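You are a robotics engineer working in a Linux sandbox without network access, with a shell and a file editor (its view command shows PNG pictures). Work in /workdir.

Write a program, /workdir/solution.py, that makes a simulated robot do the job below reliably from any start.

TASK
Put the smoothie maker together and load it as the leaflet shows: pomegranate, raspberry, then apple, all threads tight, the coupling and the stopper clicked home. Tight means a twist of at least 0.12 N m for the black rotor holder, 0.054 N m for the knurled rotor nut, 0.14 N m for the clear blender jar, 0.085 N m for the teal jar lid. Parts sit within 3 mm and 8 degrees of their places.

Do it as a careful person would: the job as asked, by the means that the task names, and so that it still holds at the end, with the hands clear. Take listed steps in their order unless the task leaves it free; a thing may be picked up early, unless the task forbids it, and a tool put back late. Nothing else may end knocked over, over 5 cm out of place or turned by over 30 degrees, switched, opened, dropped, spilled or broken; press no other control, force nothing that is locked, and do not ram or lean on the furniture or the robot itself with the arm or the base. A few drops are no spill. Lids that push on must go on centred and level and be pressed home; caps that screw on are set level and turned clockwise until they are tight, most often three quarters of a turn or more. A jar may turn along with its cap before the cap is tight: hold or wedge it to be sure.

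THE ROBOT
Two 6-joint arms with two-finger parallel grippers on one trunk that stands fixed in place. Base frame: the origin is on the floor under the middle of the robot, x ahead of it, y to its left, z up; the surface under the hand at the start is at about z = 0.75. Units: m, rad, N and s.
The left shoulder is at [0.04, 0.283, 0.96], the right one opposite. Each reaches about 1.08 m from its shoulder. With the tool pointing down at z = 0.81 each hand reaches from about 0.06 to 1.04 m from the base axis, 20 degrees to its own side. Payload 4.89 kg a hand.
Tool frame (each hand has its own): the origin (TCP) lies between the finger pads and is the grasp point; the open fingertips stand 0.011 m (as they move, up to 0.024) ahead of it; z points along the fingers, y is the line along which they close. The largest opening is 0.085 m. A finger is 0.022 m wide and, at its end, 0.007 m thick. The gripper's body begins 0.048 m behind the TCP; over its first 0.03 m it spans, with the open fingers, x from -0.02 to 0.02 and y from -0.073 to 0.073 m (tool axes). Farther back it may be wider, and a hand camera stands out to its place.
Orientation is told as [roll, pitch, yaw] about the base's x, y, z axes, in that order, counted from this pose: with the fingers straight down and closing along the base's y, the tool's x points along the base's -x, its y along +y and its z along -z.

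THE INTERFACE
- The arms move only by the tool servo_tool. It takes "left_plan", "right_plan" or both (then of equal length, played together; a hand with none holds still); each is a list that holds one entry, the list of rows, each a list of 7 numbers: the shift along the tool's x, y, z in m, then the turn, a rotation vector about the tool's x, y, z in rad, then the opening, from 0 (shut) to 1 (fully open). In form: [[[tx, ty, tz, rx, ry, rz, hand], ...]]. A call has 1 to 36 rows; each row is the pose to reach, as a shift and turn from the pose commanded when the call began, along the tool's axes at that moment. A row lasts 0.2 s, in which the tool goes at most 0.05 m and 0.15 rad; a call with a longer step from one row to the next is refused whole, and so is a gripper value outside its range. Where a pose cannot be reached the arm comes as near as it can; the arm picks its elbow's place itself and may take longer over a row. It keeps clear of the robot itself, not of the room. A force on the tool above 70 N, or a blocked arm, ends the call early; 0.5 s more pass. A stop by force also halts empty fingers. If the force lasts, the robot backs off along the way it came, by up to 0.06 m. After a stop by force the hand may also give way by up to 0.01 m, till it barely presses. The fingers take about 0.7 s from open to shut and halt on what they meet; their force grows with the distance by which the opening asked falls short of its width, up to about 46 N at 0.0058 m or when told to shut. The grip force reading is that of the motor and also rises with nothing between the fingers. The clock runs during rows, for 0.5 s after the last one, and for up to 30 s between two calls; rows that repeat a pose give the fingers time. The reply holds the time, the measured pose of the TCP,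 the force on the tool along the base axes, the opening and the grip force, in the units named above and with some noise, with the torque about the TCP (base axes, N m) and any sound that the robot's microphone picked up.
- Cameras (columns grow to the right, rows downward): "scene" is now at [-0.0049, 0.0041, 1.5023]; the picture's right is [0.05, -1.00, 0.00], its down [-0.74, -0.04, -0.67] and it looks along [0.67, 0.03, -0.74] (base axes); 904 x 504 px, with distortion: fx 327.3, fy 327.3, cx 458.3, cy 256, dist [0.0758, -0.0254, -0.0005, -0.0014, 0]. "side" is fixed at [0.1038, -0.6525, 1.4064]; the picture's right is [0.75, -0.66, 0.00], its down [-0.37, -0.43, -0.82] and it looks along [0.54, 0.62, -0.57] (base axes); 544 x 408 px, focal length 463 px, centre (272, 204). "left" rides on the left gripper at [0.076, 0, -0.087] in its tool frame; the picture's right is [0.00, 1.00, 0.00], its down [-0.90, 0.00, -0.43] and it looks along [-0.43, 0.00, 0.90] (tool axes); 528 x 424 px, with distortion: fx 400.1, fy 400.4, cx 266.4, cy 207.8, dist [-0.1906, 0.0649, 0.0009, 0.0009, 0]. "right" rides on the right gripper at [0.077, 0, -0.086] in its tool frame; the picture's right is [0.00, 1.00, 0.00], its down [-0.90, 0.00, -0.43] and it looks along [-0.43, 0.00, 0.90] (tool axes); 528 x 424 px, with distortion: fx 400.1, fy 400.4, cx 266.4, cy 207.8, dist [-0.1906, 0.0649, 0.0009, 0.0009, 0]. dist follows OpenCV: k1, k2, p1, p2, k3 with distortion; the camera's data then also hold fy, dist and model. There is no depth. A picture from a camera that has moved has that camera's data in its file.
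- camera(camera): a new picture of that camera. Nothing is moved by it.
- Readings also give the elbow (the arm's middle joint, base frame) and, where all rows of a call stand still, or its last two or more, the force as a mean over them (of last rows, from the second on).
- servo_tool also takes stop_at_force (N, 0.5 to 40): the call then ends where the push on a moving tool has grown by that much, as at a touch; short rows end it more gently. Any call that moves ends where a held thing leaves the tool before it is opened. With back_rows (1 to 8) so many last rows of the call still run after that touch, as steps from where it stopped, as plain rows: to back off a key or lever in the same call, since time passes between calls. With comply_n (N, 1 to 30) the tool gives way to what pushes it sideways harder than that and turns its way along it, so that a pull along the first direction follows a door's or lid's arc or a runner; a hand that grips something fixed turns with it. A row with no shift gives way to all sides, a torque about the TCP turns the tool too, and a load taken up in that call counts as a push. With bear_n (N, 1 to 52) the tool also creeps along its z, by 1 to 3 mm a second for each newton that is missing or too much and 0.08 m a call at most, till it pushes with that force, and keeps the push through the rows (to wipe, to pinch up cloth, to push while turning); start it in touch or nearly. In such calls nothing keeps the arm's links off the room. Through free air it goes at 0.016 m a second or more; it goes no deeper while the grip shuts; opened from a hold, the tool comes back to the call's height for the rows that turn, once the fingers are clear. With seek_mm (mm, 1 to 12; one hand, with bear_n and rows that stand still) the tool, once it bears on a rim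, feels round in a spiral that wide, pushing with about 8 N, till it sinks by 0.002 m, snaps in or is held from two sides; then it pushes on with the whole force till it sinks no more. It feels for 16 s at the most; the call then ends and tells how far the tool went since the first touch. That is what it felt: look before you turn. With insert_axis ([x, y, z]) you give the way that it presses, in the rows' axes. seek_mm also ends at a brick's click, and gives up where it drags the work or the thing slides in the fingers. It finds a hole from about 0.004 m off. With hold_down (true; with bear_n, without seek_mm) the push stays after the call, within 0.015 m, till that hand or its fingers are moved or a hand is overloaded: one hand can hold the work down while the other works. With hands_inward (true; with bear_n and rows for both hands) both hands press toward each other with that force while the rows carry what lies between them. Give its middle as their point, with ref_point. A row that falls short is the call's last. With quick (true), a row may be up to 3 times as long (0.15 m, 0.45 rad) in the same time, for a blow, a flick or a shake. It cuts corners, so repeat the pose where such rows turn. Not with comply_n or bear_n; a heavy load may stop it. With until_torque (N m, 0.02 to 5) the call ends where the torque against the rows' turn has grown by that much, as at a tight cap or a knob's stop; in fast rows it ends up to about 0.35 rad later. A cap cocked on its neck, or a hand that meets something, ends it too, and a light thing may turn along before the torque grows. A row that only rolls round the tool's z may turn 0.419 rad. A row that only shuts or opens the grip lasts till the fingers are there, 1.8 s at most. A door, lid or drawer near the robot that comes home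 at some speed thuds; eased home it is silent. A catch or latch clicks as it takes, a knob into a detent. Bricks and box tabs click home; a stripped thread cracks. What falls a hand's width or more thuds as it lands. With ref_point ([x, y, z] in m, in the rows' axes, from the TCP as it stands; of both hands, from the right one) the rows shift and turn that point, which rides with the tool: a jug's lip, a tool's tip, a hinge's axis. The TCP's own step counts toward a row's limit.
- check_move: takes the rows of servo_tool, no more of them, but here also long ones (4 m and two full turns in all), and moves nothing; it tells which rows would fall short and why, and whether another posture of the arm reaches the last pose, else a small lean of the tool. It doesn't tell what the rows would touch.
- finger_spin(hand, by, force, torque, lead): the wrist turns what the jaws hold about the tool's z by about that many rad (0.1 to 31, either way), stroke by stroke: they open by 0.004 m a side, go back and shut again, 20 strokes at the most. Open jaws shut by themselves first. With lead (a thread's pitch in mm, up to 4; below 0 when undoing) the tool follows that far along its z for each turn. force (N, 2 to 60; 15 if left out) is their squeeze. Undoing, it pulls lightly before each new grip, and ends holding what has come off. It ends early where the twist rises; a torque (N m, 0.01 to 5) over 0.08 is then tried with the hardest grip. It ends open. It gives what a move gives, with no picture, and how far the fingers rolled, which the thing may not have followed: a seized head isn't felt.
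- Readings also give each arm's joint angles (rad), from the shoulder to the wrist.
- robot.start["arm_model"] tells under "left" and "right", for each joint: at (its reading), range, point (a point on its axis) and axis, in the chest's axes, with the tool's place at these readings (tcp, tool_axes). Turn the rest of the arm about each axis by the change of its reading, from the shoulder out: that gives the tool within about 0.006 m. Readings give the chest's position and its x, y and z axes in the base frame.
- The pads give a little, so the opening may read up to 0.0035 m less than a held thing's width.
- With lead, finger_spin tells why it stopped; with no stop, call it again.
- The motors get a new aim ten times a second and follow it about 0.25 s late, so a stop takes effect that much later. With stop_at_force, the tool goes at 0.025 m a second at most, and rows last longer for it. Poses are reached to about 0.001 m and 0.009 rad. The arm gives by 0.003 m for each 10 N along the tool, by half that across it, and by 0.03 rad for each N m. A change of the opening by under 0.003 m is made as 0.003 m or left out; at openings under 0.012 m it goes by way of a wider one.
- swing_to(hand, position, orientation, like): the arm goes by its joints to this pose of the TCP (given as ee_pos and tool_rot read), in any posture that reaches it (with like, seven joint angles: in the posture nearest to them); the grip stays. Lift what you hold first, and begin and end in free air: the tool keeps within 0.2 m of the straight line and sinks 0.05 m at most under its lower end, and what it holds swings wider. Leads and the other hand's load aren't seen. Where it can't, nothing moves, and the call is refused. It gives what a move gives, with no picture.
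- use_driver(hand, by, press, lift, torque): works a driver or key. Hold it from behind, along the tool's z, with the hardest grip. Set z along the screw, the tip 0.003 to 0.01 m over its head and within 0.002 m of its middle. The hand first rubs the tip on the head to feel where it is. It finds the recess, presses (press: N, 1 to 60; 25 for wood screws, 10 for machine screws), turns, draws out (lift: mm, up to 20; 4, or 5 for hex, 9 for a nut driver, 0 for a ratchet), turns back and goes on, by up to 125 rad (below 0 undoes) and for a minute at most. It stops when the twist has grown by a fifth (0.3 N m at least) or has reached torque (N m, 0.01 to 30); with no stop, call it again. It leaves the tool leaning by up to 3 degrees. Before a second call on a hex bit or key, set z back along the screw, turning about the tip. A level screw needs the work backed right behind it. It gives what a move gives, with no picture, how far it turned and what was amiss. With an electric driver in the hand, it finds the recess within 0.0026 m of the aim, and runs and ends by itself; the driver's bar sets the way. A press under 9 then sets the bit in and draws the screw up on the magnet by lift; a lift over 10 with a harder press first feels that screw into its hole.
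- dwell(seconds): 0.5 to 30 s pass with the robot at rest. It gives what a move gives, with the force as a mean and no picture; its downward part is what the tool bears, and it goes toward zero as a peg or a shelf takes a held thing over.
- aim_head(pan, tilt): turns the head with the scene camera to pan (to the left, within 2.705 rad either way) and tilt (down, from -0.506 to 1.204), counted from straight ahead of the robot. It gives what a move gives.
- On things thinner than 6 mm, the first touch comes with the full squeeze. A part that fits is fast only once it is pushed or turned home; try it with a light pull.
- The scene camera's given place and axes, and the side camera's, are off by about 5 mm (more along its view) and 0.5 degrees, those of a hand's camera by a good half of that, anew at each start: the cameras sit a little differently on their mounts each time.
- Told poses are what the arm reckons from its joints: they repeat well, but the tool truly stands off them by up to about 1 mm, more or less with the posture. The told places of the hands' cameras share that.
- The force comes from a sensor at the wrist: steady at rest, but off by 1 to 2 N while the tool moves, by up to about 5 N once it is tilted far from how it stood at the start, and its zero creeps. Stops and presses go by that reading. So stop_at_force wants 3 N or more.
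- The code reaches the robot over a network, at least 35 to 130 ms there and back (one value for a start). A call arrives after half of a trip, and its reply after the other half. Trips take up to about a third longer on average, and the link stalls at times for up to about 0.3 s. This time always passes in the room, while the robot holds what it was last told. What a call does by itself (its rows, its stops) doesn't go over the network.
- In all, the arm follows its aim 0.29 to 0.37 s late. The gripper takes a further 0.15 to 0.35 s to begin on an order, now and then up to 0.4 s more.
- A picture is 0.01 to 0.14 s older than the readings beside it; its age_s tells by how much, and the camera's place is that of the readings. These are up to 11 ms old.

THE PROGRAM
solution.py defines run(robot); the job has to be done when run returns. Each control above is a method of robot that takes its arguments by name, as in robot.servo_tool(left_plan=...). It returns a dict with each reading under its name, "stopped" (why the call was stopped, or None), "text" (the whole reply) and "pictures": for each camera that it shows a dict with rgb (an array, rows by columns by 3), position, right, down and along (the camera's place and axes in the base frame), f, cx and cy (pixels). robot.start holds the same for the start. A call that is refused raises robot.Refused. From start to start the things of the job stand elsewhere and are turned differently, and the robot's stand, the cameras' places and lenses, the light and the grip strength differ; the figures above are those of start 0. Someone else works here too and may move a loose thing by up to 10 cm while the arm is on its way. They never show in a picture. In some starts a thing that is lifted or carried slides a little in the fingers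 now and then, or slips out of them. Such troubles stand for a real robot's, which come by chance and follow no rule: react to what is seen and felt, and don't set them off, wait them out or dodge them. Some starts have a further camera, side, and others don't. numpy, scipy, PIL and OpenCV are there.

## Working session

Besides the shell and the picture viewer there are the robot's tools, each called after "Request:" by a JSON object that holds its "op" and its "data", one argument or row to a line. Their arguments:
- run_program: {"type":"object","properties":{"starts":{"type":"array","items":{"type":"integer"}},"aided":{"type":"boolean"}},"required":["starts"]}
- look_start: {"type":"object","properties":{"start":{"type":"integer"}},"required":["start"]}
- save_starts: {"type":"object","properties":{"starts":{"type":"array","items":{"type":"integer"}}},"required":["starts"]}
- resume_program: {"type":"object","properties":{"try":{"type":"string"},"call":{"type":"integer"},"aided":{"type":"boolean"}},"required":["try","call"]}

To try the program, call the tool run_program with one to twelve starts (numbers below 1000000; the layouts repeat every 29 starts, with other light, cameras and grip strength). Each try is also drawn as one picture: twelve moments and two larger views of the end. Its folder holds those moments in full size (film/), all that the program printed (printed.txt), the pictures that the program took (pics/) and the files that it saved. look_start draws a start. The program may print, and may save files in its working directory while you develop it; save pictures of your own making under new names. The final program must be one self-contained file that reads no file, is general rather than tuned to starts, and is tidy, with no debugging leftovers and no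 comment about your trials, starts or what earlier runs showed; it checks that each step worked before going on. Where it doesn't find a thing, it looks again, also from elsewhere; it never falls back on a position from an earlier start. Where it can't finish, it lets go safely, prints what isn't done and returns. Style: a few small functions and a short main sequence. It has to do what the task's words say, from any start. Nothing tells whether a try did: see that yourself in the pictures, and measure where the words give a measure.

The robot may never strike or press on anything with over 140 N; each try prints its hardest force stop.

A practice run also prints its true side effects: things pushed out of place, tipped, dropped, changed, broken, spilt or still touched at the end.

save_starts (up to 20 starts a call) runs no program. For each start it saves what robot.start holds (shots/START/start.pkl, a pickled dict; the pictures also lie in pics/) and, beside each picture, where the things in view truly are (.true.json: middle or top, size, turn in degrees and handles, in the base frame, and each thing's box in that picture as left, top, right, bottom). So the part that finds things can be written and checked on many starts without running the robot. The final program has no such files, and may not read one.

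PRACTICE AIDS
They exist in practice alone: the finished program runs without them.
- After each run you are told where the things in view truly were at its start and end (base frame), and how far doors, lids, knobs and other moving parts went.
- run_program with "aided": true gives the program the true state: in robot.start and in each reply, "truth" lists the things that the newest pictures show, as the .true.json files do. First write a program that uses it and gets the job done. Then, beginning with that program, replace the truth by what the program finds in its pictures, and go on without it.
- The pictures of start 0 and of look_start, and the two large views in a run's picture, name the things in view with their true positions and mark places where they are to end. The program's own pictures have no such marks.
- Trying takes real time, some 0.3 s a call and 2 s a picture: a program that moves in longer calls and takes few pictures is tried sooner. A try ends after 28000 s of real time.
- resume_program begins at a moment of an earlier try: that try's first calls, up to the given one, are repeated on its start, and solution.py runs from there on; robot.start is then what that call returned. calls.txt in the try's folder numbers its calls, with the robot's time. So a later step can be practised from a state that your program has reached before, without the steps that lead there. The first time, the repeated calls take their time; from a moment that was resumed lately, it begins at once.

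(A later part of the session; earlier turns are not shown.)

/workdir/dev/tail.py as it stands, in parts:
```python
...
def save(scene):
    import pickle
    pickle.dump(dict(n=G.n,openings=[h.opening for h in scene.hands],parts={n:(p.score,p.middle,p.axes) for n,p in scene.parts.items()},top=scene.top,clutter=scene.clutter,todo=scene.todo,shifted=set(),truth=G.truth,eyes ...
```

Request:
{"op": "run_program", "data": {
  "starts": [324,325,326,327,328,329,330,331,332,333,334,335]
}}

```text
start 324: the program ran to its end; ended at 1743 s after 962 calls; force stops 0; side effects: none; picture: runs/097_start324/film.png
truly, at the start (base frame, m): white motor base middle [0.837, -0.058, 0.788], turned 81.0 degrees; pink sealing ring middle [0.852, 0.2, 0.768], turned -74.0 degrees; steel rotor middle [0.939, 0.224, 0.771], turned -74.0 degrees; frozen pomegranate puck middle [0.866, -0.273, 0.77], turned 154.0 degrees; frozen raspberry puck middle [0.903, -0.189, 0.769], turned 172.0 degrees; frozen apple puck middle [0.635, -0.095, 0.763], turned 41.0 degrees; orange drive coupling middle [0.724, -0.036, 0.757], turned -128.0 degrees; black rotor holder middle [0.617, 0.061, 0.777], turned -25.0 degrees; knurled rotor nut middle [0.931, -0.092, 0.756], turned -127.0 degrees; clear blender jar middle [0.905, 0.073, 0.779], turned 144.0 degrees; teal jar lid middle [0.629, 0.178, 0.76], turned -105.0 degrees; white stopper middle [0.73, 0.082, 0.759], turned -140.0 degrees; red bottle cap middle [0.73, -0.345, 0.758], turned -90.0 degrees; pink bottle cap middle [0.73, -0.415, 0.758], turned -90.0 degrees; pink bottle cap middle [0.795, -0.345, 0.758], turned -90.0 degrees; long white plate middle [0.79, -0.213, 0.753], turned -102.0 degrees
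truly, at the end (base frame, m): white motor base middle [0.826, -0.064, 0.788], turned 75.0 degrees; pink sealing ring middle [0.826, -0.064, 0.843], turned -89.0 degrees; steel rotor middle [0.826, -0.063, 0.859], turned 13.0 degrees; frozen pomegranate puck middle [0.827, -0.061, 0.89], turned -52.0 degrees; frozen raspberry puck middle [0.826, -0.061, 0.915], turned -118.0 degrees; frozen apple puck middle [0.828, -0.064, 0.941], turned 98.0 degrees; orange drive coupling middle [0.826, -0.064, 0.823], turned -121.0 degrees; black rotor holder middle [0.826, -0.064, 0.844], turned -135.0 degrees; knurled rotor nut middle [0.826, -0.064, 0.871], turned -166.0 degrees; clear blender jar middle [0.826, -0.064, 0.906], turned 14.0 degrees; teal jar lid middle [0.826, -0.064, 0.97], turned -153.0 degrees; white stopper middle [0.826, -0.064, 0.983], turned -93.0 degrees
Trouble: the pomegranate has slid in the fingers
The smoothie maker is put together and loaded.

start 325: the program ran to its end; ended at 2002 s after 1136 calls; force stops 0; side effects: none; picture: runs/097_start325/film.png
truly, at the start (base frame, m): white motor base middle [0.776, 0.021, 0.788], turned -91.0 degrees; pink sealing ring middle [0.797, 0.256, 0.768], turned -91.0 degrees; steel rotor middle [0.888, 0.255, 0.771], turned -91.0 degrees; frozen pomegranate puck middle [0.639, -0.045, 0.763], turned -29.0 degrees; frozen raspberry puck middle [0.896, -0.188, 0.768], turned -77.0 degrees; frozen apple puck middle [0.874, -0.107, 0.77], turned 168.0 degrees; orange drive coupling middle [0.989, 0.274, 0.757], turned -61.0 degrees; black rotor holder middle [0.879, 0.157, 0.777], turned 0.0 degrees; knurled rotor nut middle [0.608, -0.158, 0.756], turned 59.0 degrees; clear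 blender jar middle [0.584, 0.261, 0.779], turned 37.0 degrees; teal jar lid middle [0.6, 0.042, 0.76], turned 107.0 degrees; white stopper middle [0.898, -0.03, 0.759], turned 91.0 degrees; red bottle cap middle [0.68, -0.295, 0.758], turned -90.0 degrees; pink bottle cap middle [0.745, -0.295, 0.758], turned -90.0 degrees; small drying board middle [0.84, 0.255, 0.76], turned -91.0 degrees; pink bottle cap middle [0.68, -0.365, 0.758], turned -90.0 degrees
truly, at the end (base frame, m): white motor base middle [0.773, 0.018, 0.788], turned -103.0 degrees; pink sealing ring middle [0.773, 0.018, 0.843], turned -102.0 degrees; steel rotor middle [0.773, 0.019, 0.859], turned -22.0 degrees; frozen pomegranate puck middle [0.772, 0.018, 0.889], turned 35.0 degrees; frozen raspberry puck middle [0.774, 0.02, 0.915], turned 13.0 degrees; frozen apple puck middle [0.774, 0.017, 0.941], turned -77.0 degrees; orange drive coupling middle [0.773, 0.018, 0.823], turned -36.0 degrees; black rotor holder middle [0.773, 0.018, 0.844], turned -137.0 degrees; knurled rotor nut middle [0.773, 0.018, 0.871], turned 110.0 degrees; clear blender jar middle [0.773, 0.018, 0.906], turned -139.0 degrees; teal jar lid middle [0.773, 0.018, 0.97], turned 74.0 degrees; white stopper middle [0.773, 0.018, 0.983], turned 161.0 degrees
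Trouble: the left hand was stopped: stopped in row 3 (left hand): the held thing left the tool; the commanded pose is now the measured one
Trouble: the apple has slid in the fingers
The smoothie maker is put together and loaded.

start 326: the program ran to its end; ended at 1541 s after 851 calls; force stops 0; side effects: none; picture: runs/097_start326/film.png
truly, at the start (base frame, m): white motor base middle [0.706, 0.107, 0.788], turned 164.0 degrees; pink sealing ring middle [0.93, 0.229, 0.768], turned -100.0 degrees; steel rotor middle [1.02, 0.214, 0.771], turned -100.0 degrees; frozen pomegranate puck middle [0.934, -0.265, 0.763], turned -99.0 degrees; frozen raspberry puck middle [0.962, -0.051, 0.763], turned -126.0 degrees; frozen apple puck middle [0.777, -0.053, 0.763], turned 75.0 degrees; orange drive coupling middle [0.742, 0.013, 0.757], turned -179.0 degrees; black rotor holder middle [0.927, 0.08, 0.777], turned -103.0 degrees; knurled rotor nut middle [0.677, -0.134, 0.756], turned -158.0 degrees; clear blender jar middle [0.817, 0.279, 0.779], turned 156.0 degrees; teal jar lid middle [0.673, -0.039, 0.76], turned -14.0 degrees; white stopper middle [0.863, -0.103, 0.759], turned 69.0 degrees; red bottle cap middle [0.78, -0.345, 0.758], turned -90.0 degrees; pink bottle cap middle [0.78, -0.415, 0.758], turned -90.0 degrees; pink bottle cap middle [0.845, -0.345, 0.758], turned -90.0 degrees; yellow bottle cap middle [0.845, -0.415, 0.758], turned -90.0 degrees
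truly, at the end (base frame, m): white motor base middle [0.707, 0.106, 0.788], turned 161.0 degrees; pink sealing ring middle [0.707, 0.106, 0.843], turned -105.0 degrees; steel rotor middle [0.707, 0.106, 0.859], turned 135.0 degrees; frozen pomegranate puck middle [0.705, 0.108, 0.89], turned -20.0 degrees; frozen raspberry puck middle [0.707, 0.104, 0.916], turned -104.0 degrees; frozen apple puck middle [0.707, 0.104, 0.942], turned 140.0 degrees; orange drive coupling middle [0.707, 0.106, 0.823], turned -110.0 degrees; black rotor holder middle [0.707, 0.106, 0.844], turned 134.0 degrees; knurled rotor nut middle [0.707, 0.106, 0.871], turned -78.0 degrees; clear blender jar middle [0.707, 0.106, 0.906], turned 65.0 degrees; teal jar lid middle [0.707, 0.106, 0.97], turned -26.0 degrees; white stopper middle [0.707, 0.106, 0.983], turned 145.0 degrees
The smoothie maker is put together and loaded.

start 327: the program ran to its end; ended at 1661 s after 922 calls; force stops 0; side effects: none; picture: runs/097_start327/film.png
truly, at the start (base frame, m): white motor base middle [0.6, -0.167, 0.788], turned -88.0 degrees; pink sealing ring middle [0.892, 0.089, 0.768], turned -92.0 degrees; steel rotor middle [0.983, 0.085, 0.771], turned -92.0 degrees; frozen pomegranate puck middle [0.94, -0.316, 0.77], turned -137.0 degrees; frozen raspberry puck middle [0.839, -0.378, 0.767], turned 146.0 degrees; frozen apple puck middle [0.658, 0.075, 0.763], turned 155.0 degrees; orange drive coupling middle [0.99, 0.178, 0.757], turned -177.0 degrees; black rotor holder middle [0.758, -0.1, 0.777], turned -88.0 degrees; knurled rotor nut middle [0.859, -0.076, 0.756], turned 14.0 degrees; clear blender jar middle [0.922, -0.156, 0.779], turned 86.0 degrees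; teal jar lid middle [0.757, 0.094, 0.76], turned 26.0 degrees; white stopper middle [0.824, -0.16, 0.759], turned 133.0 degrees; red bottle cap middle [0.73, -0.445, 0.758], turned -90.0 degrees; pink bottle cap middle [0.73, -0.515, 0.758], turned -90.0 degrees; yellow bottle cap middle [0.73, -0.585, 0.758], turned -90.0 degrees; pink bottle cap middle [0.795, -0.445, 0.758], turned -90.0 degrees
truly, at the end (base frame, m): white motor base middle [0.601, -0.169, 0.788], turned -91.0 degrees; pink sealing ring middle [0.601, -0.169, 0.843], turned -80.0 degrees; steel rotor middle [0.602, -0.169, 0.859], turned -66.0 degrees; frozen pomegranate puck middle [0.6, -0.168, 0.89], turned -56.0 degrees; frozen raspberry puck middle [0.599, -0.171, 0.916], turned -135.0 degrees; frozen apple puck middle [0.6, -0.169, 0.942], turned -149.0 degrees; orange drive coupling middle [0.601, -0.169, 0.823], turned -104.0 degrees; black rotor holder middle [0.601, -0.169, 0.844], turned 169.0 degrees; knurled rotor nut middle [0.601, -0.169, 0.871], turned 89.0 degrees; clear blender jar middle [0.601, -0.169, 0.906], turned -15.0 degrees; teal jar lid middle [0.601, -0.169, 0.97], turned -24.0 degrees; white stopper middle [0.601, -0.169, 0.983], turned -156.0 degrees
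The smoothie maker is put together and loaded.

start 328: the program ran to its end; ended at 1870 s after 974 calls; force stops 0; side effects: none; picture: runs/097_start328/film.png
truly, at the start (base frame, m): white motor base middle [0.713, -0.025, 0.788], turned -92.0 degrees; pink sealing ring middle [0.737, 0.239, 0.768], turned -82.0 degrees; steel rotor middle [0.827, 0.252, 0.771], turned -82.0 degrees; frozen pomegranate puck middle [0.724, -0.244, 0.77], turned 23.0 degrees; frozen raspberry puck middle [0.8, -0.233, 0.77], turned -71.0 degrees; frozen apple puck middle [0.842, -0.023, 0.763], turned 9.0 degrees; orange drive coupling middle [0.496, 0.152, 0.757], turned 45.0 degrees; black rotor holder middle [0.739, 0.104, 0.777], turned -94.0 degrees; knurled rotor nut middle [0.622, 0.02, 0.756], turned 1.0 degrees; clear blender jar middle [0.973, 0.149, 0.779], turned 28.0 degrees; teal jar lid middle [0.512, -0.111, 0.76], turned -123.0 degrees; white stopper middle [0.605, 0.087, 0.759], turned -121.0 degrees; red bottle cap middle [0.63, -0.345, 0.758], turned -90.0 degrees; pink bottle cap middle [0.695, -0.345, 0.758], turned -90.0 degrees; pomegranate shot bottle middle [0.77, -0.345, 0.79], turned -90.0 degrees; pink bottle cap middle [0.63, -0.415, 0.758], turned -90.0 degrees
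truly, at the end (base frame, m): white motor base middle [0.712, -0.023, 0.788], turned -95.0 degrees; pink sealing ring middle [0.712, -0.023, 0.843], turned -140.0 degrees; steel rotor middle [0.712, -0.024, 0.859], turned -19.0 degrees; frozen pomegranate puck middle [0.711, -0.024, 0.89], turned 61.0 degrees; frozen raspberry puck middle [0.711, -0.022, 0.916], turned 5.0 degrees; frozen apple puck middle [0.714, -0.023, 0.942], turned 76.0 degrees; orange drive coupling middle [0.712, -0.023, 0.823], turned 52.0 degrees; black rotor holder middle [0.712, -0.023, 0.844], turned 135.0 degrees; knurled rotor nut middle [0.712, -0.023, 0.871], turned 117.0 degrees; clear blender jar middle [0.712, -0.023, 0.906], turned -123.0 degrees; teal jar lid middle [0.712, -0.023, 0.97], turned -142.0 degrees; white stopper middle [0.712, -0.023, 0.983], turned -56.0 degrees
The smoothie maker is put together and loaded.

start 329: the program ran to its end; ended at 2154 s after 1178 calls; force stops 0; side effects: none; picture: runs/097_start329/film.png
truly, at the start (base frame, m): white motor base middle [0.69, -0.096, 0.788], turned 85.0 degrees; pink sealing ring middle [0.725, 0.152, 0.768], turned -80.0 degrees; steel rotor middle [0.815, 0.169, 0.771], turned -80.0 degrees; frozen pomegranate puck middle [0.863, -0.117, 0.763], turned 121.0 degrees; frozen raspberry puck middle [0.551, -0.027, 0.763], turned -135.0 degrees; frozen apple puck middle [0.51, -0.166, 0.763], turned 28.0 degrees; orange drive coupling middle [0.594, 0.192, 0.757], turned 88.0 degrees; black rotor holder middle [0.826, 0.002, 0.777], turned 14.0 degrees; knurled rotor nut middle [0.575, 0.141, 0.756], turned 90.0 degrees; clear blender jar middle [0.94, 0.134, 0.779], turned -62.0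 degrees; teal jar lid middle [0.68, 0.017, 0.76], turned -83.0 degrees; white stopper middle [0.584, -0.257, 0.759], turned -13.0 degrees; pomegranate shot bottle middle [0.77, -0.395, 0.79], turned -90.0 degrees; small drying board middle [0.767, 0.16, 0.76], turned -80.0 degrees; long white plate middle [0.75, -0.23, 0.753], turned -90.0 degrees; pink bottle cap middle [0.695, -0.395, 0.758], turned -90.0 degrees
truly, at the end (base frame, m): white motor base middle [0.69, -0.096, 0.788], turned 84.0 degrees; pink sealing ring middle [0.69, -0.096, 0.843], turned 132.0 degrees; steel rotor middle [0.69, -0.096, 0.859], turned -27.0 degrees; frozen pomegranate puck middle [0.69, -0.096, 0.89], turned 162.0 degrees; frozen raspberry puck middle [0.691, -0.094, 0.916], turned -75.0 degrees; frozen apple puck middle [0.69, -0.095, 0.942], turned 160.0 degrees; orange drive coupling middle [0.69, -0.096, 0.823], turned 138.0 degrees; black rotor holder middle [0.69, -0.096, 0.844], turned -107.0 degrees; knurled rotor nut middle [0.69, -0.096, 0.871], turned 131.0 degrees; clear blender jar middle [0.69, -0.096, 0.906], turned 59.0 degrees; teal jar lid middle [0.69, -0.096, 0.97], turned 10.0 degrees; white stopper middle [0.69, -0.096, 0.983], turned 64.0 degrees
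Trouble: the left hand was stopped: stopped in row 6 (left hand): the held thing left the tool; the commanded pose is now the measured one
Trouble: the left hand was stopped: stopped in row 2 (left hand): the held thing left the tool; the commanded pose is now the measured one
Trouble: the ring is not in the grip
Trouble: the left hand was stopped: stopped in row 3 (left hand): the held thing left the tool; the commanded pose is now the measured one
Trouble: the apple has slid in the fingers
The smoothie maker is put together and loaded.

start 330: the program ran to its end; ended at 1548 s after 864 calls; force stops 0; side effects: none; picture: runs/097_start330/film.png
truly, at the start (base frame, m): white motor base middle [0.719, -0.125, 0.788], turned -91.0 degrees; pink sealing ring middle [0.779, 0.095, 0.768], turned -91.0 degrees; steel rotor middle [0.87, 0.094, 0.771], turned -91.0 degrees; frozen pomegranate puck middle [0.696, -0.223, 0.768], turned -70.0 degrees; frozen raspberry puck middle [0.661, 0.007, 0.763], turned 94.0 degrees; frozen apple puck middle [0.806, -0.372, 0.763], turned -139.0 degrees; orange drive coupling middle [0.955, 0.145, 0.757], turned -61.0 degrees; black rotor holder middle [0.598, 0.16, 0.777], turned 168.0 degrees; knurled rotor nut middle [0.739, -0.001, 0.756], turned -102.0 degrees; clear blender jar middle [0.858, -0.096, 0.779], turned -113.0 degrees; teal jar lid middle [0.575, -0.001, 0.76], turned 151.0 degrees; white stopper middle [0.548, -0.182, 0.759], turned -142.0 degrees; pomegranate shot bottle middle [0.77, -0.445, 0.79], turned -90.0 degrees; pink bottle cap middle [0.695, -0.445, 0.758], turned -90.0 degrees; long white plate middle [0.766, -0.272, 0.753], turned -88.0 degrees; red bottle cap middle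 [0.63, -0.445, 0.758], turned -90.0 degrees
truly, at the end (base frame, m): white motor base middle [0.722, -0.125, 0.788], turned -91.0 degrees; pink sealing ring middle [0.722, -0.125, 0.843], turned -14.0 degrees; steel rotor middle [0.723, -0.125, 0.859], turned 119.0 degrees; frozen pomegranate puck middle [0.722, -0.127, 0.889], turned 19.0 degrees; frozen raspberry puck middle [0.72, -0.125, 0.915], turned 170.0 degrees; frozen apple puck middle [0.725, -0.127, 0.941], turned -52.0 degrees; orange drive coupling middle [0.722, -0.125, 0.823], turned -40.0 degrees; black rotor holder middle [0.722, -0.125, 0.844], turned 31.0 degrees; knurled rotor nut middle [0.722, -0.125, 0.871], turned -54.0 degrees; clear blender jar middle [0.722, -0.125, 0.906], turned -93.0 degrees; teal jar lid middle [0.722, -0.125, 0.97], turned 108.0 degrees; white stopper middle [0.722, -0.125, 0.983], turned -85.0 degrees
The smoothie maker is put together and loaded.

start 331: the program ran to its end; ended at 1509 s after 841 calls; force stops 0; side effects: none; picture: runs/097_start331/film.png
truly, at the start (base frame, m): white motor base middle [0.801, -0.088, 0.788], turned -103.0 degrees; pink sealing ring middle [0.784, 0.139, 0.768], turned -92.0 degrees; steel rotor middle [0.875, 0.135, 0.771], turned -92.0 degrees; frozen pomegranate puck middle [0.689, -0.322, 0.763], turned -134.0 degrees; frozen raspberry puck middle [0.808, -0.23, 0.77], turned -32.0 degrees; frozen apple puck middle [0.921, -0.066, 0.763], turned -105.0 degrees; orange drive coupling middle [0.69, 0.12, 0.757], turned -78.0 degrees; black rotor holder middle [0.643, -0.091, 0.777], turned 55.0 degrees; knurled rotor nut middle [0.68, 0.221, 0.756], turned -89.0 degrees; clear blender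 jar middle [1.021, 0.13, 0.779], turned -109.0 degrees; teal jar lid middle [0.593, 0.168, 0.76], turned 41.0 degrees; white stopper middle [0.685, 0.012, 0.759], turned -163.0 degrees; red bottle cap middle [0.68, -0.395, 0.758], turned -90.0 degrees; pink bottle cap middle [0.745, -0.395, 0.758], turned -90.0 degrees; long white plate middle [0.786, -0.219, 0.753], turned -87.0 degrees; pomegranate shot bottle middle [0.82, -0.395, 0.79], turned -90.0 degrees
truly, at the end (base frame, m): white motor base middle [0.801, -0.095, 0.788], turned -104.0 degrees; pink sealing ring middle [0.801, -0.095, 0.843], turned -117.0 degrees; steel rotor middle [0.801, -0.095, 0.859], turned -64.0 degrees; frozen pomegranate puck middle [0.801, -0.095, 0.89], turned -69.0 degrees; frozen raspberry puck middle [0.8, -0.097, 0.916], turned 44.0 degrees; frozen apple puck middle [0.802, -0.095, 0.942], turned -55.0 degrees; orange drive coupling middle [0.801, -0.095, 0.823], turned 17.0 degrees; black rotor holder middle [0.801, -0.095, 0.844], turned -62.0 degrees; knurled rotor nut middle [0.801, -0.095, 0.871], turned -49.0 degrees; clear blender jar middle [0.801, -0.095, 0.906], turned 152.0 degrees; teal jar lid middle [0.801, -0.095, 0.97], turned 3.0 degrees; white stopper middle [0.801, -0.095, 0.983], turned -106.0 degrees
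The smoothie maker is put together and loaded.

start 332: the program ran to its end; ended at 1847 s after 1080 calls; force stops 0; side effects: none; picture: runs/097_start332/film.png
truly, at the start (base frame, m): white motor base middle [0.746, -0.084, 0.788], turned -87.0 degrees; pink sealing ring middle [0.738, 0.17, 0.768], turned -96.0 degrees; steel rotor middle [0.828, 0.161, 0.771], turned -96.0 degrees; frozen pomegranate puck middle [0.831, -0.204, 0.77], turned -115.0 degrees; frozen raspberry puck middle [0.782, -0.328, 0.763], turned 108.0 degrees; frozen apple puck middle [0.6, -0.192, 0.763], turned -67.0 degrees; orange drive coupling middle [0.858, -0.001, 0.757], turned -79.0 degrees; black rotor holder middle [0.558, 0.087, 0.777], turned -7.0 degrees; knurled rotor nut middle [0.614, -0.05, 0.756], turned -105.0 degrees; clear blender jar middle [0.79, 0.064, 0.779], turned -6.0 degrees; teal jar lid middle [0.518, -0.052, 0.76], turned 65.0 degrees; white stopper middle [0.852, -0.117, 0.759], turned 63.0 degrees; small drying board middle [0.78, 0.166, 0.76], turned -96.0 degrees; red bottle cap middle [0.63, -0.395, 0.758], turned -90.0 degrees; pink bottle cap middle [0.695, -0.395, 0.758], turned -90.0 degrees; pink bottle cap middle [0.63, -0.465, 0.758], turned -90.0 degrees
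truly, at the end (base frame, m): white motor base middle [0.748, -0.083, 0.788], turned -85.0 degrees; pink sealing ring middle [0.748, -0.083, 0.843], turned -38.0 degrees; steel rotor middle [0.749, -0.083, 0.859], turned -31.0 degrees; frozen pomegranate puck middle [0.75, -0.081, 0.89], turned -70.0 degrees; frozen raspberry puck middle [0.746, -0.084, 0.916], turned -179.0 degrees; frozen apple puck middle [0.75, -0.082, 0.942], turned 9.0 degrees; orange drive coupling middle [0.748, -0.083, 0.823], turned -16.0 degrees; black rotor holder middle [0.748, -0.083, 0.844], turned 174.0 degrees; knurled rotor nut middle [0.748, -0.083, 0.871], turned -60.0 degrees; clear blender jar middle [0.748, -0.083, 0.906], turned 178.0 degrees; teal jar lid middle [0.748, -0.083, 0.97], turned 33.0 degrees; white stopper middle [0.748, -0.083, 0.983], turned 123.0 degrees
Trouble: the ring is not in the grip
Trouble: the right hand was stopped: stopped in row 1 (right hand): the held thing left the tool; the commanded pose is now the measured one
The smoothie maker is put together and loaded.

start 333: the program ran to its end; ended at 1695 s after 973 calls; force stops 0; side effects: none; picture: runs/097_start333/film.png
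truly, at the start (base frame, m): white motor base middle [0.766, -0.16, 0.788], turned -89.0 degrees; pink sealing ring middle [0.75, 0.093, 0.768], turned -92.0 degrees; steel rotor middle [0.841, 0.09, 0.771], turned -92.0 degrees; frozen pomegranate puck middle [0.611, -0.107, 0.763], turned 156.0 degrees; frozen raspberry puck middle [0.792, -0.358, 0.77], turned -88.0 degrees; frozen apple puck middle [0.871, -0.113, 0.763], turned -54.0 degrees; orange drive coupling middle [0.674, -0.105, 0.757], turned -101.0 degrees; black rotor holder middle [0.792, -0.013, 0.777], turned -88.0 degrees; knurled rotor nut middle [1.037, 0.043, 0.756], turned 80.0 degrees; clear blender jar middle [0.89, -0.031, 0.811], turned -88.0 degrees; teal jar lid middle [0.825, 0.198, 0.76], turned 79.0 degrees; white stopper middle [0.584, -0.028, 0.759], turned 173.0 degrees; small drying board middle [0.793, 0.092, 0.76], turned -92.0 degrees; red bottle cap middle [0.68, -0.445, 0.758], turned -90.0 degrees; long white plate middle [0.788, -0.328, 0.753], turned -71.0 degrees; pink bottle cap middle [0.745, -0.445, 0.758], turned -90.0 degrees
truly, at the end (base frame, m): white motor base middle [0.77, -0.163, 0.788], turned -97.0 degrees; steel rotor middle [0.77, -0.163, 0.859], turned -78.0 degrees; frozen pomegranate puck middle [0.77, -0.161, 0.89], turned -131.0 degrees; frozen raspberry puck middle [0.768, -0.164, 0.916], turned -20.0 degrees; frozen apple puck middle [0.771, -0.161, 0.942], turned 1.0 degrees; orange drive coupling middle [0.77, -0.163, 0.823], turned -97.0 degrees; black rotor holder middle [0.77, -0.163, 0.844], turned 140.0 degrees; knurled rotor nut middle [0.77, -0.163, 0.871], turned 124.0 degrees; clear blender jar middle [0.77, -0.163, 0.906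], turned 126.0 degrees; teal jar lid middle [0.77, -0.163, 0.97], turned 9.0 degrees; white stopper middle [0.77, -0.163, 0.983], turned -134.0 degrees
The smoothie maker is put together and loaded.

start 334: the program ran to its end; ended at 1862 s after 1053 calls; force stops 0; side effects: none; picture: runs/097_start334/film.png
truly, at the start (base frame, m): white motor base middle [0.791, -0.043, 0.788], turned 95.0 degrees; pink sealing ring middle [0.89, 0.206, 0.768], turned -121.0 degrees; steel rotor middle [0.968, 0.159, 0.771], turned -121.0 degrees; frozen pomegranate puck middle [0.85, -0.161, 0.77], turned -147.0 degrees; frozen raspberry puck middle [0.799, -0.274, 0.763], turned -97.0 degrees; frozen apple puck middle [0.676, -0.069, 0.763], turned -165.0 degrees; orange drive coupling middle [0.584, 0.093, 0.757], turned 15.0 degrees; black rotor holder middle [0.688, 0.173, 0.777], turned -175.0 degrees; knurled rotor nut middle [0.905, -0.088, 0.756], turned -73.0 degrees; clear blender jar middle [0.897, 0.032, 0.779], turned 170.0 degrees; teal jar lid middle [0.556, -0.014, 0.76], turned 130.0 degrees; white stopper middle [0.715, 0.273, 0.759], turned -173.0 degrees; red bottle cap middle [0.68, -0.345, 0.758], turned -90.0 degrees; pink bottle cap middle [0.745, -0.345, 0.758], turned -90.0 degrees; pink bottle cap middle [0.68, -0.415, 0.758], turned -90.0 degrees; pomegranate shot bottle middle [0.82, -0.345, 0.79], turned -90.0 degrees
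truly, at the end (base frame, m): white motor base middle [0.793, -0.04, 0.788], turned 94.0 degrees; pink sealing ring middle [0.793, -0.04, 0.843], turned -123.0 degrees; steel rotor middle [0.793, -0.04, 0.859], turned 59.0 degrees; frozen pomegranate puck middle [0.791, -0.038, 0.89], turned -96.0 degrees; frozen raspberry puck middle [0.792, -0.043, 0.915], turned -10.0 degrees; frozen apple puck middle [0.793, -0.041, 0.941], turned -47.0 degrees; orange drive coupling middle [0.793, -0.04, 0.823], turned 54.0 degrees; black rotor holder middle [0.793, -0.04, 0.844], turned 52.0 degrees; knurled rotor nut middle [0.793, -0.04, 0.871], turned -34.0 degrees; clear blender jar middle [0.793, -0.04, 0.906], turned 158.0 degrees; teal jar lid middle [0.793, -0.04, 0.97], turned 86.0 degrees; white stopper middle [0.793, -0.04, 0.983], turned -126.0 degrees
Trouble: the rotor has slid in the fingers
Trouble: the right hand was stopped: stopped in row 3 (right hand): the held thing left the tool; the commanded pose is now the measured one
The smoothie maker is put together and loaded.

start 335: the program ran to its end; ended at 1667 s after 944 calls; force stops 0; side effects: none; picture: runs/097_start335/film.png
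truly, at the start (base frame, m): white motor base middle [0.775, 0.048, 0.788], turned 176.0 degrees; pink sealing ring middle [0.762, 0.312, 0.768], turned -88.0 degrees; steel rotor middle [0.853, 0.316, 0.771], turned -88.0 degrees; frozen pomegranate puck middle [0.767, -0.159, 0.763], turned 141.0 degrees; frozen raspberry puck middle [0.88, 0.042, 0.763], turned -29.0 degrees; frozen apple puck middle [0.833, -0.067, 0.77], turned 89.0 degrees; orange drive coupling middle [0.592, 0.073, 0.757], turned 66.0 degrees; black rotor holder middle [0.891, 0.185, 0.777], turned -179.0 degrees; knurled rotor nut middle [0.652, 0.193, 0.756], turned 171.0 degrees; clear blender jar middle [0.621, 0.357, 0.779], turned -57.0 degrees; teal jar lid middle [0.966, 0.319, 0.76], turned -4.0 degrees; white stopper middle [0.667, 0.084, 0.759], turned 35.0 degrees; red bottle cap middle [0.68, -0.245, 0.758], turned -90.0 degrees; pink bottle cap middle [0.68, -0.315, 0.758], turned -90.0 degrees; pink bottle cap middle [0.745, -0.245, 0.758], turned -90.0 degrees; yellow bottle cap middle [0.745, -0.315, 0.758], turned -90.0 degrees
truly, at the end (base frame, m): white motor base middle [0.776, 0.049, 0.788], turned 174.0 degrees; pink sealing ring middle [0.776, 0.049, 0.843], turned -116.0 degrees; steel rotor middle [0.776, 0.048, 0.859], turned -12.0 degrees; frozen pomegranate puck middle [0.778, 0.05, 0.889], turned -136.0 degrees; frozen raspberry puck middle [0.776, 0.049, 0.915], turned 51.0 degrees; frozen apple puck middle [0.778, 0.047, 0.941], turned 175.0 degrees; orange drive coupling middle [0.776, 0.049, 0.823], turned 136.0 degrees; black rotor holder middle [0.776, 0.049, 0.844], turned 11.0 degrees; knurled rotor nut middle [0.776, 0.049, 0.871], turned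 -141.0 degrees; clear blender jar middle [0.776, 0.049, 0.906], turned 51.0 degrees; teal jar lid middle [0.776, 0.049, 0.97], turned -33.0 degrees; white stopper middle [0.776, 0.049, 0.983], turned 148.0 degrees
Trouble: the left hand finds no way
Trouble: the left hand finds no way
The smoothie maker is put together and loaded.
```

```bash
cd /workdir && cmp solution.py final_097.py && echo same && wc -l solution.py && ls runs | tail -15 && ls runs/097_start333 && tail -30 runs/097_start333/printed.txt
```

```text
same
1394 solution.py
094_start315
095_start317
096_start317
097_start324
097_start325
097_start326
097_start327
097_start328
097_start329
097_start330
097_start331
097_start332
097_start333
097_start334
097_start335
calls.txt
film
film.png
pics
printed.txt
solution.py
The smoothie maker is put together and loaded.
```

View /workdir/runs/097_start333/film.png

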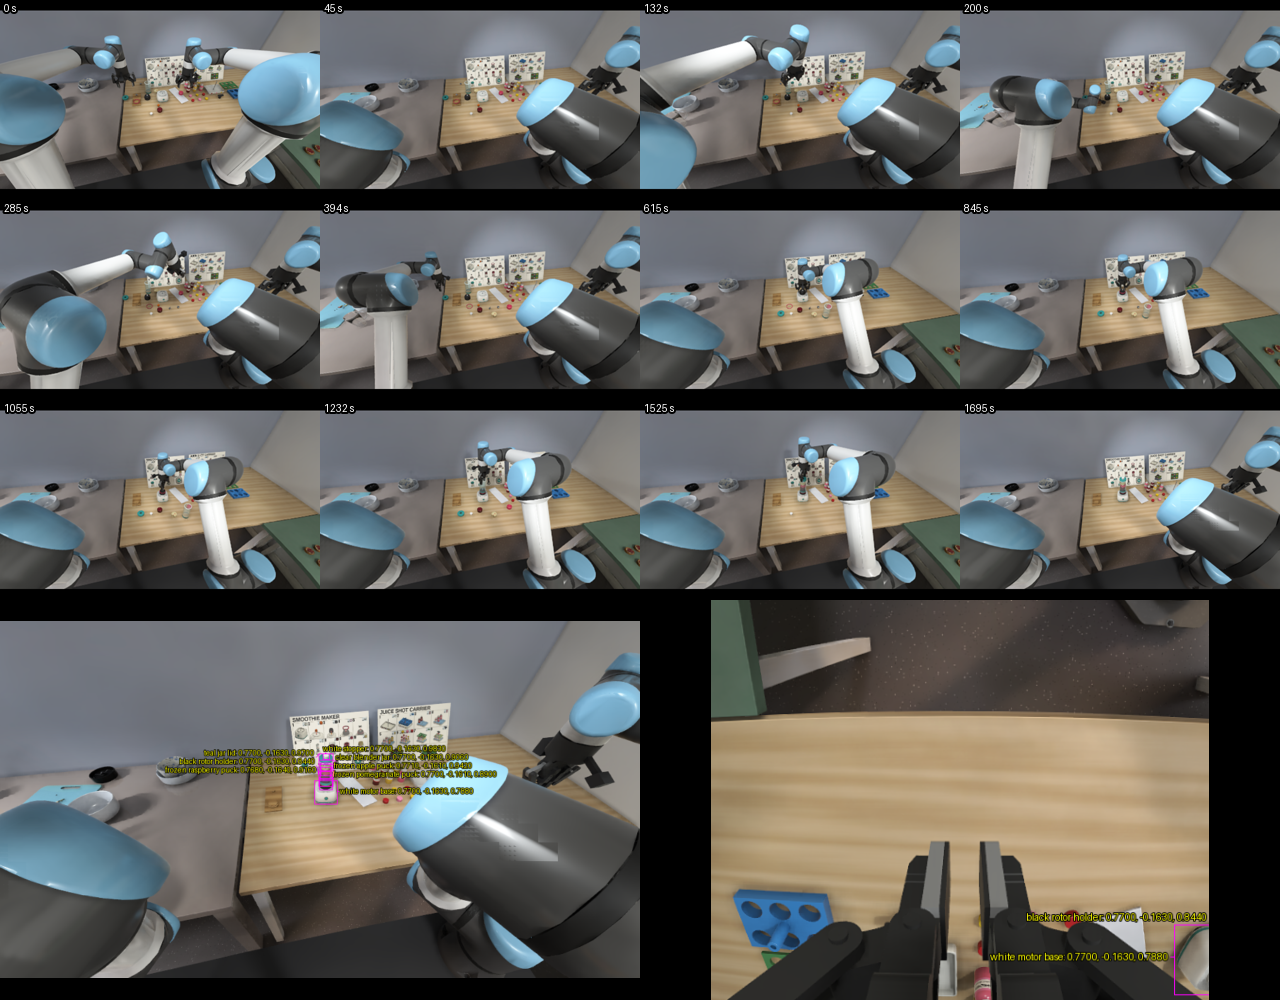

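```bash
cd /workdir && ls runs/097_start333/pics | grep -v json | tr '\n' ' '; echo; grep -n "camera" runs/097_start333/calls.txt | tr '\n' ';' | cut -c1-4000; echo; sed -n '/^def run/,$p' solution.py; grep -n "^def " solution.py | tr '\n' ' ' | cut -c1-6000
```

```text
000_left.png 000_right.png 000_scene.png 000_side.png 010_left.png 013_left.png 015_left.png 019_left.png 021_left.png 024_left.png 026_left.png 028_left.png 032_right.png 035_right.png 037_right.png 040_right.png 042_right.png 044_right.png 047_right.png 049_right.png 057_left.png 061_left.png 064_left.png 072_right.png 076_right.png 079_right.png 090_left.png 094_left.png 099_left.png 112_left.png 117_left.png 121_left.png 135_left.png 139_left.png 144_left.png 160_right.png 164_right.png 168_right.png 183_right.png 187_right.png 191_right.png 209_left.png 214_left.png 219_left.png 223_left.png 227_left.png 244_right.png 249_right.png 253_right.png 265_right.png 269_right.png 274_right.png 279_right.png 281_right.png 316_right.png 320_right.png 324_right.png 329_right.png 331_right.png 384_right.png 388_right.png 392_right.png 397_right.png 399_right.png 435_right.png 494_right.png 498_right.png 502_right.png 507_right.png 509_right.png 530_right.png 533_right.png 537_right.png 541_right.png 546_right.png 548_right.png 691_right.png 695_right.png 700_right.png 705_right.png 707_right.png 767_right.png 771_right.png 775_right.png 780_right.png 782_right.png 801_right.png 804_right.png 808_right.png 812_right.png 818_right.png 820_right.png 839_right.png 842_right.png 846_right.png 850_right.png 855_right.png 857_right.png 877_right.png 880_right.png 884_right.png 888_right.png 893_right.png 895_right.png 980_right.png 984_right.png 988_right.png 993_right.png 995_right.png 
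8:8 18.2 s camera;10:10 20.4 s camera;12:12 22.2 s camera;15:15 29.9 s camera;17:17 32.4 s camera;19:19 35.0 s camera;21:21 37.5 s camera;23:23 39.2 s camera;26:26 49.8 s camera;28:28 52.1 s camera;30:30 53.9 s camera;32:32 60.7 s camera;34:34 62.3 s camera;36:36 64.1 s camera;38:38 66.6 s camera;40:40 68.4 s camera;45:45 117.2 s camera;48:48 124.0 s camera;51:51 130.1 s camera;57:57 148.7 s camera;60:60 154.8 s camera;63:63 161.6 s camera;71:71 187.6 s camera;75:75 194.4 s camera;79:79 201.6 s camera;91:91 221.8 s camera;95:95 227.4 s camera;99:99 234.0 s camera;111:111 255.8 s camera;115:115 261.3 s camera;119:119 267.9 s camera;133:133 304.1 s camera;137:137 309.3 s camera;141:141 316.5 s camera;154:154 340.7 s camera;158:158 345.1 s camera;162:162 352.3 s camera;178:178 390.9 s camera;182:182 395.9 s camera;187:187 401.0 s camera;191:191 406.1 s camera;195:195 413.3 s camera;210:210 445.3 s camera;215:215 452.7 s camera;219:219 460.0 s camera;230:230 481.6 s camera;234:234 487.0 s camera;238:238 493.6 s camera;243:243 498.8 s camera;245:245 500.8 s camera;278:278 560.2 s camera;282:282 565.0 s camera;286:286 572.2 s camera;291:291 578.7 s camera;293:293 580.4 s camera;343:343 653.2 s camera;347:347 658.3 s camera;351:351 664.9 s camera;356:356 671.9 s camera;358:358 673.8 s camera;392:392 725.3 s camera;449:449 807.2 s camera;453:453 812.4 s camera;457:457 819.0 s camera;462:462 825.4 s camera;464:464 827.2 s camera;484:484 852.9 s camera;487:487 858.2 s camera;491:491 863.6 s camera;495:495 870.2 s camera;500:500 877.2 s camera;502:502 879.0 s camera;640:640 1158.2 s camera;644:644 1162.6 s camera;648:648 1169.8 s camera;653:653 1176.8 s camera;655:655 1178.3 s camera;713:713 1300.1 s camera;717:717 1305.0 s camera;721:721 1312.2 s camera;726:726 1319.2 s camera;728:728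 1320.9 s camera;747:747 1344.4 s camera;750:750 1350.8 s camera;754:754 1355.5 s camera;758:758 1362.7 s camera;763:763 1370.3 s camera;765:765 1372.0 s camera;784:784 1395.4 s camera;787:787 1401.8 s camera;791:791 1406.6 s camera;795:795 1413.8 s camera;800:800 1420.9 s camera;802:802 1422.6 s camera;821:821 1445.9 s camera;824:824 1452.5 s camera;828:828 1457.2 s camera;832:832 1464.5 s camera;837:837 1471.8 s camera;839:839 1473.5 s camera;922:922 1620.5 s camera;926:926 1625.7 s camera;930:930 1632.3 s camera;935:935 1639.9 s camera;937:937 1641.5 s camera;

def run(robot):
    scene, troubles = Scene([Hand(robot, side) for side in ("left", "right")]), collections.Counter()
    while scene.todo and troubles[scene.todo[0]] < TRIES:
        try:
            assemble(scene, again=bool(troubles))
        except (Trouble, robot.Refused) as trouble:
            print("Trouble:", trouble)
            troubles[scene.todo[0]] += TRIES if isinstance(trouble, Impasse) else 1
    for hand in scene.hands:
        with contextlib.suppress(Trouble, robot.Refused):
            withdraw(scene, hand)
    print("Not done: " + ", ".join(scene.todo) if scene.todo else "The smoothie maker is put together and loaded.")
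19:def unit(v): 23:def apart(a, b): 27:def turn(rotvec): 31:def swing(a, b): 37:def upright(yaw): 122:def gazes(eye, target): 154:def drum(radius, low, high): 159:def block(x, y, low, high): 163:def spokes(*ends): 169:def housing(): 224:def kit(): 338:def fill(image, points, value): 343:def grow(image, radius, how=cv2.MORPH_DILATE): 347:def sample(image, pixels): 351:def lattice(middle, reach, step): 356:def evidence(part, views, spots, axes, typical=None): 363:def best(found): 367:def fit(part, views, guess, attitudes, reach=0.012): 374:def refine(part, views, guess, axes): 382:def trace(view, guess, rims): 389:def upside_down(part, view): 395:def search(part, views, lying, taken=(), around=None): 409:def calibrate(eyes, sightings): 434:def cells(points): 439:def beneath(image, points): 444:def stamp(heights, things): 451:def chart(views, things): 503:def fingertips(opening): 509:def gripper(*openings): 646:def perched(part): 651:def racked(part): 655:def grasps(part, tilts): 668:def lying_grasps(part, tilts): 680:def rack_grasps(ring, _): 689:def tip_grasps(rotor, tilts): 698:def presses(part, tilts): 706:def way_in(p, R, lift=0.0): 710:def options(part, hands, room, tilts, kind=None): 723:def setting(part, plan): 735:def rights(part, plan): 740:def placings(part, plan, room, spots): 966:def survey(scene, wide): 982:def tune(scene): 993:def use(scene, hand): 1002:def inspect(scene, hand, part, judge, distance, roll, slant=0.0): 1008:def close_in(scene, part, choose): 1028:def look_close(scene, part): 1036:def grips(hand, part): 1042:def take(part, plan, lift=0.02): 1058:def let_go(hand, middle): 1070:def put_down(scene, hand, p, R): 1077:def draw_out(scene, part): 1092:def make_room(scene, parts): 1111:def fetch(scene, part): 1122:def draw_nearer(scene): 1136:def aim(scene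, hand, part): 1152:def set_on(scene, hand, part): 1176:def twist(hand, angle, step, **options): 1184:def tighten(hand, goal): 1197:def regrip(hand): 1208:def screw(hand, part): 1222:def probe(hand, part, R): 1237:def feel_axis(hand, ring): 1251:def level(hand, ring): 1269:def seen_home(scene, hand, part): 1278:def is_home(scene, hand, part): 1292:def make_fast(scene, hand, part): 1306:def lay_aside(scene, hand): 1318:def withdraw(scene, hand): 1330:def regain(scene, hand, part): 1349:def recover(scene, part): 1361:def prepare(scene, again): 1371:def assemble(scene, again): 1383:def run(robot): 
```

```bash
cd /workdir && python3 -c "
from PIL import Image
import glob
def sheet(fs,out,cols):
    ims=[Image.open(f).convert('RGB') for f in fs]
    w,h=ims[0].size
    S=Image.new('RGB',(w*cols,h*((len(ims)+cols-1)//cols)))
    for i,m in enumerate(ims): S.paste(m,(w*(i%cols),h*(i//cols)))
    S.save(out)
p='runs/097_start333/pics/'
sheet([p+n+'_right.png' for n in ['498','509','530','548','707','782']],'/tmp/ring333.png',3)
fs=sorted(glob.glob('runs/097_start3*/film.png'))
ims=[Image.open(f).convert('RGB').crop((0,620,640,980)) for f in fs]
S=Image.new('RGB',(640*3,360*4))
for i,m in enumerate(ims): S.paste(m,(640*(i%3),360*(i//3)))
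S.save('/tmp/ends097.png')
"; for d in runs/097_start3*; do echo "== $d"; cat $d/printed.txt; done
```

```text
== runs/097_start324
Trouble: the pomegranate has slid in the fingers
The smoothie maker is put together and loaded.
== runs/097_start325
Trouble: the left hand was stopped: stopped in row 3 (left hand): the held thing left the tool; the commanded pose is now the measured one
Trouble: the apple has slid in the fingers
The smoothie maker is put together and loaded.
== runs/097_start326
The smoothie maker is put together and loaded.
== runs/097_start327
The smoothie maker is put together and loaded.
== runs/097_start328
The smoothie maker is put together and loaded.
== runs/097_start329
Trouble: the left hand was stopped: stopped in row 6 (left hand): the held thing left the tool; the commanded pose is now the measured one
Trouble: the left hand was stopped: stopped in row 2 (left hand): the held thing left the tool; the commanded pose is now the measured one
Trouble: the ring is not in the grip
Trouble: the left hand was stopped: stopped in row 3 (left hand): the held thing left the tool; the commanded pose is now the measured one
Trouble: the apple has slid in the fingers
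The smoothie maker is put together and loaded.
== runs/097_start330
The smoothie maker is put together and loaded.
== runs/097_start331
The smoothie maker is put together and loaded.
== runs/097_start332
Trouble: the ring is not in the grip
Trouble: the right hand was stopped: stopped in row 1 (right hand): the held thing left the tool; the commanded pose is now the measured one
The smoothie maker is put together and loaded.
== runs/097_start333
The smoothie maker is put together and loaded.
== runs/097_start334
Trouble: the rotor has slid in the fingers
Trouble: the right hand was stopped: stopped in row 3 (right hand): the held thing left the tool; the commanded pose is now the measured one
The smoothie maker is put together and loaded.
== runs/097_start335
Trouble: the left hand finds no way
Trouble: the left hand finds no way
The smoothie maker is put together and loaded.
```

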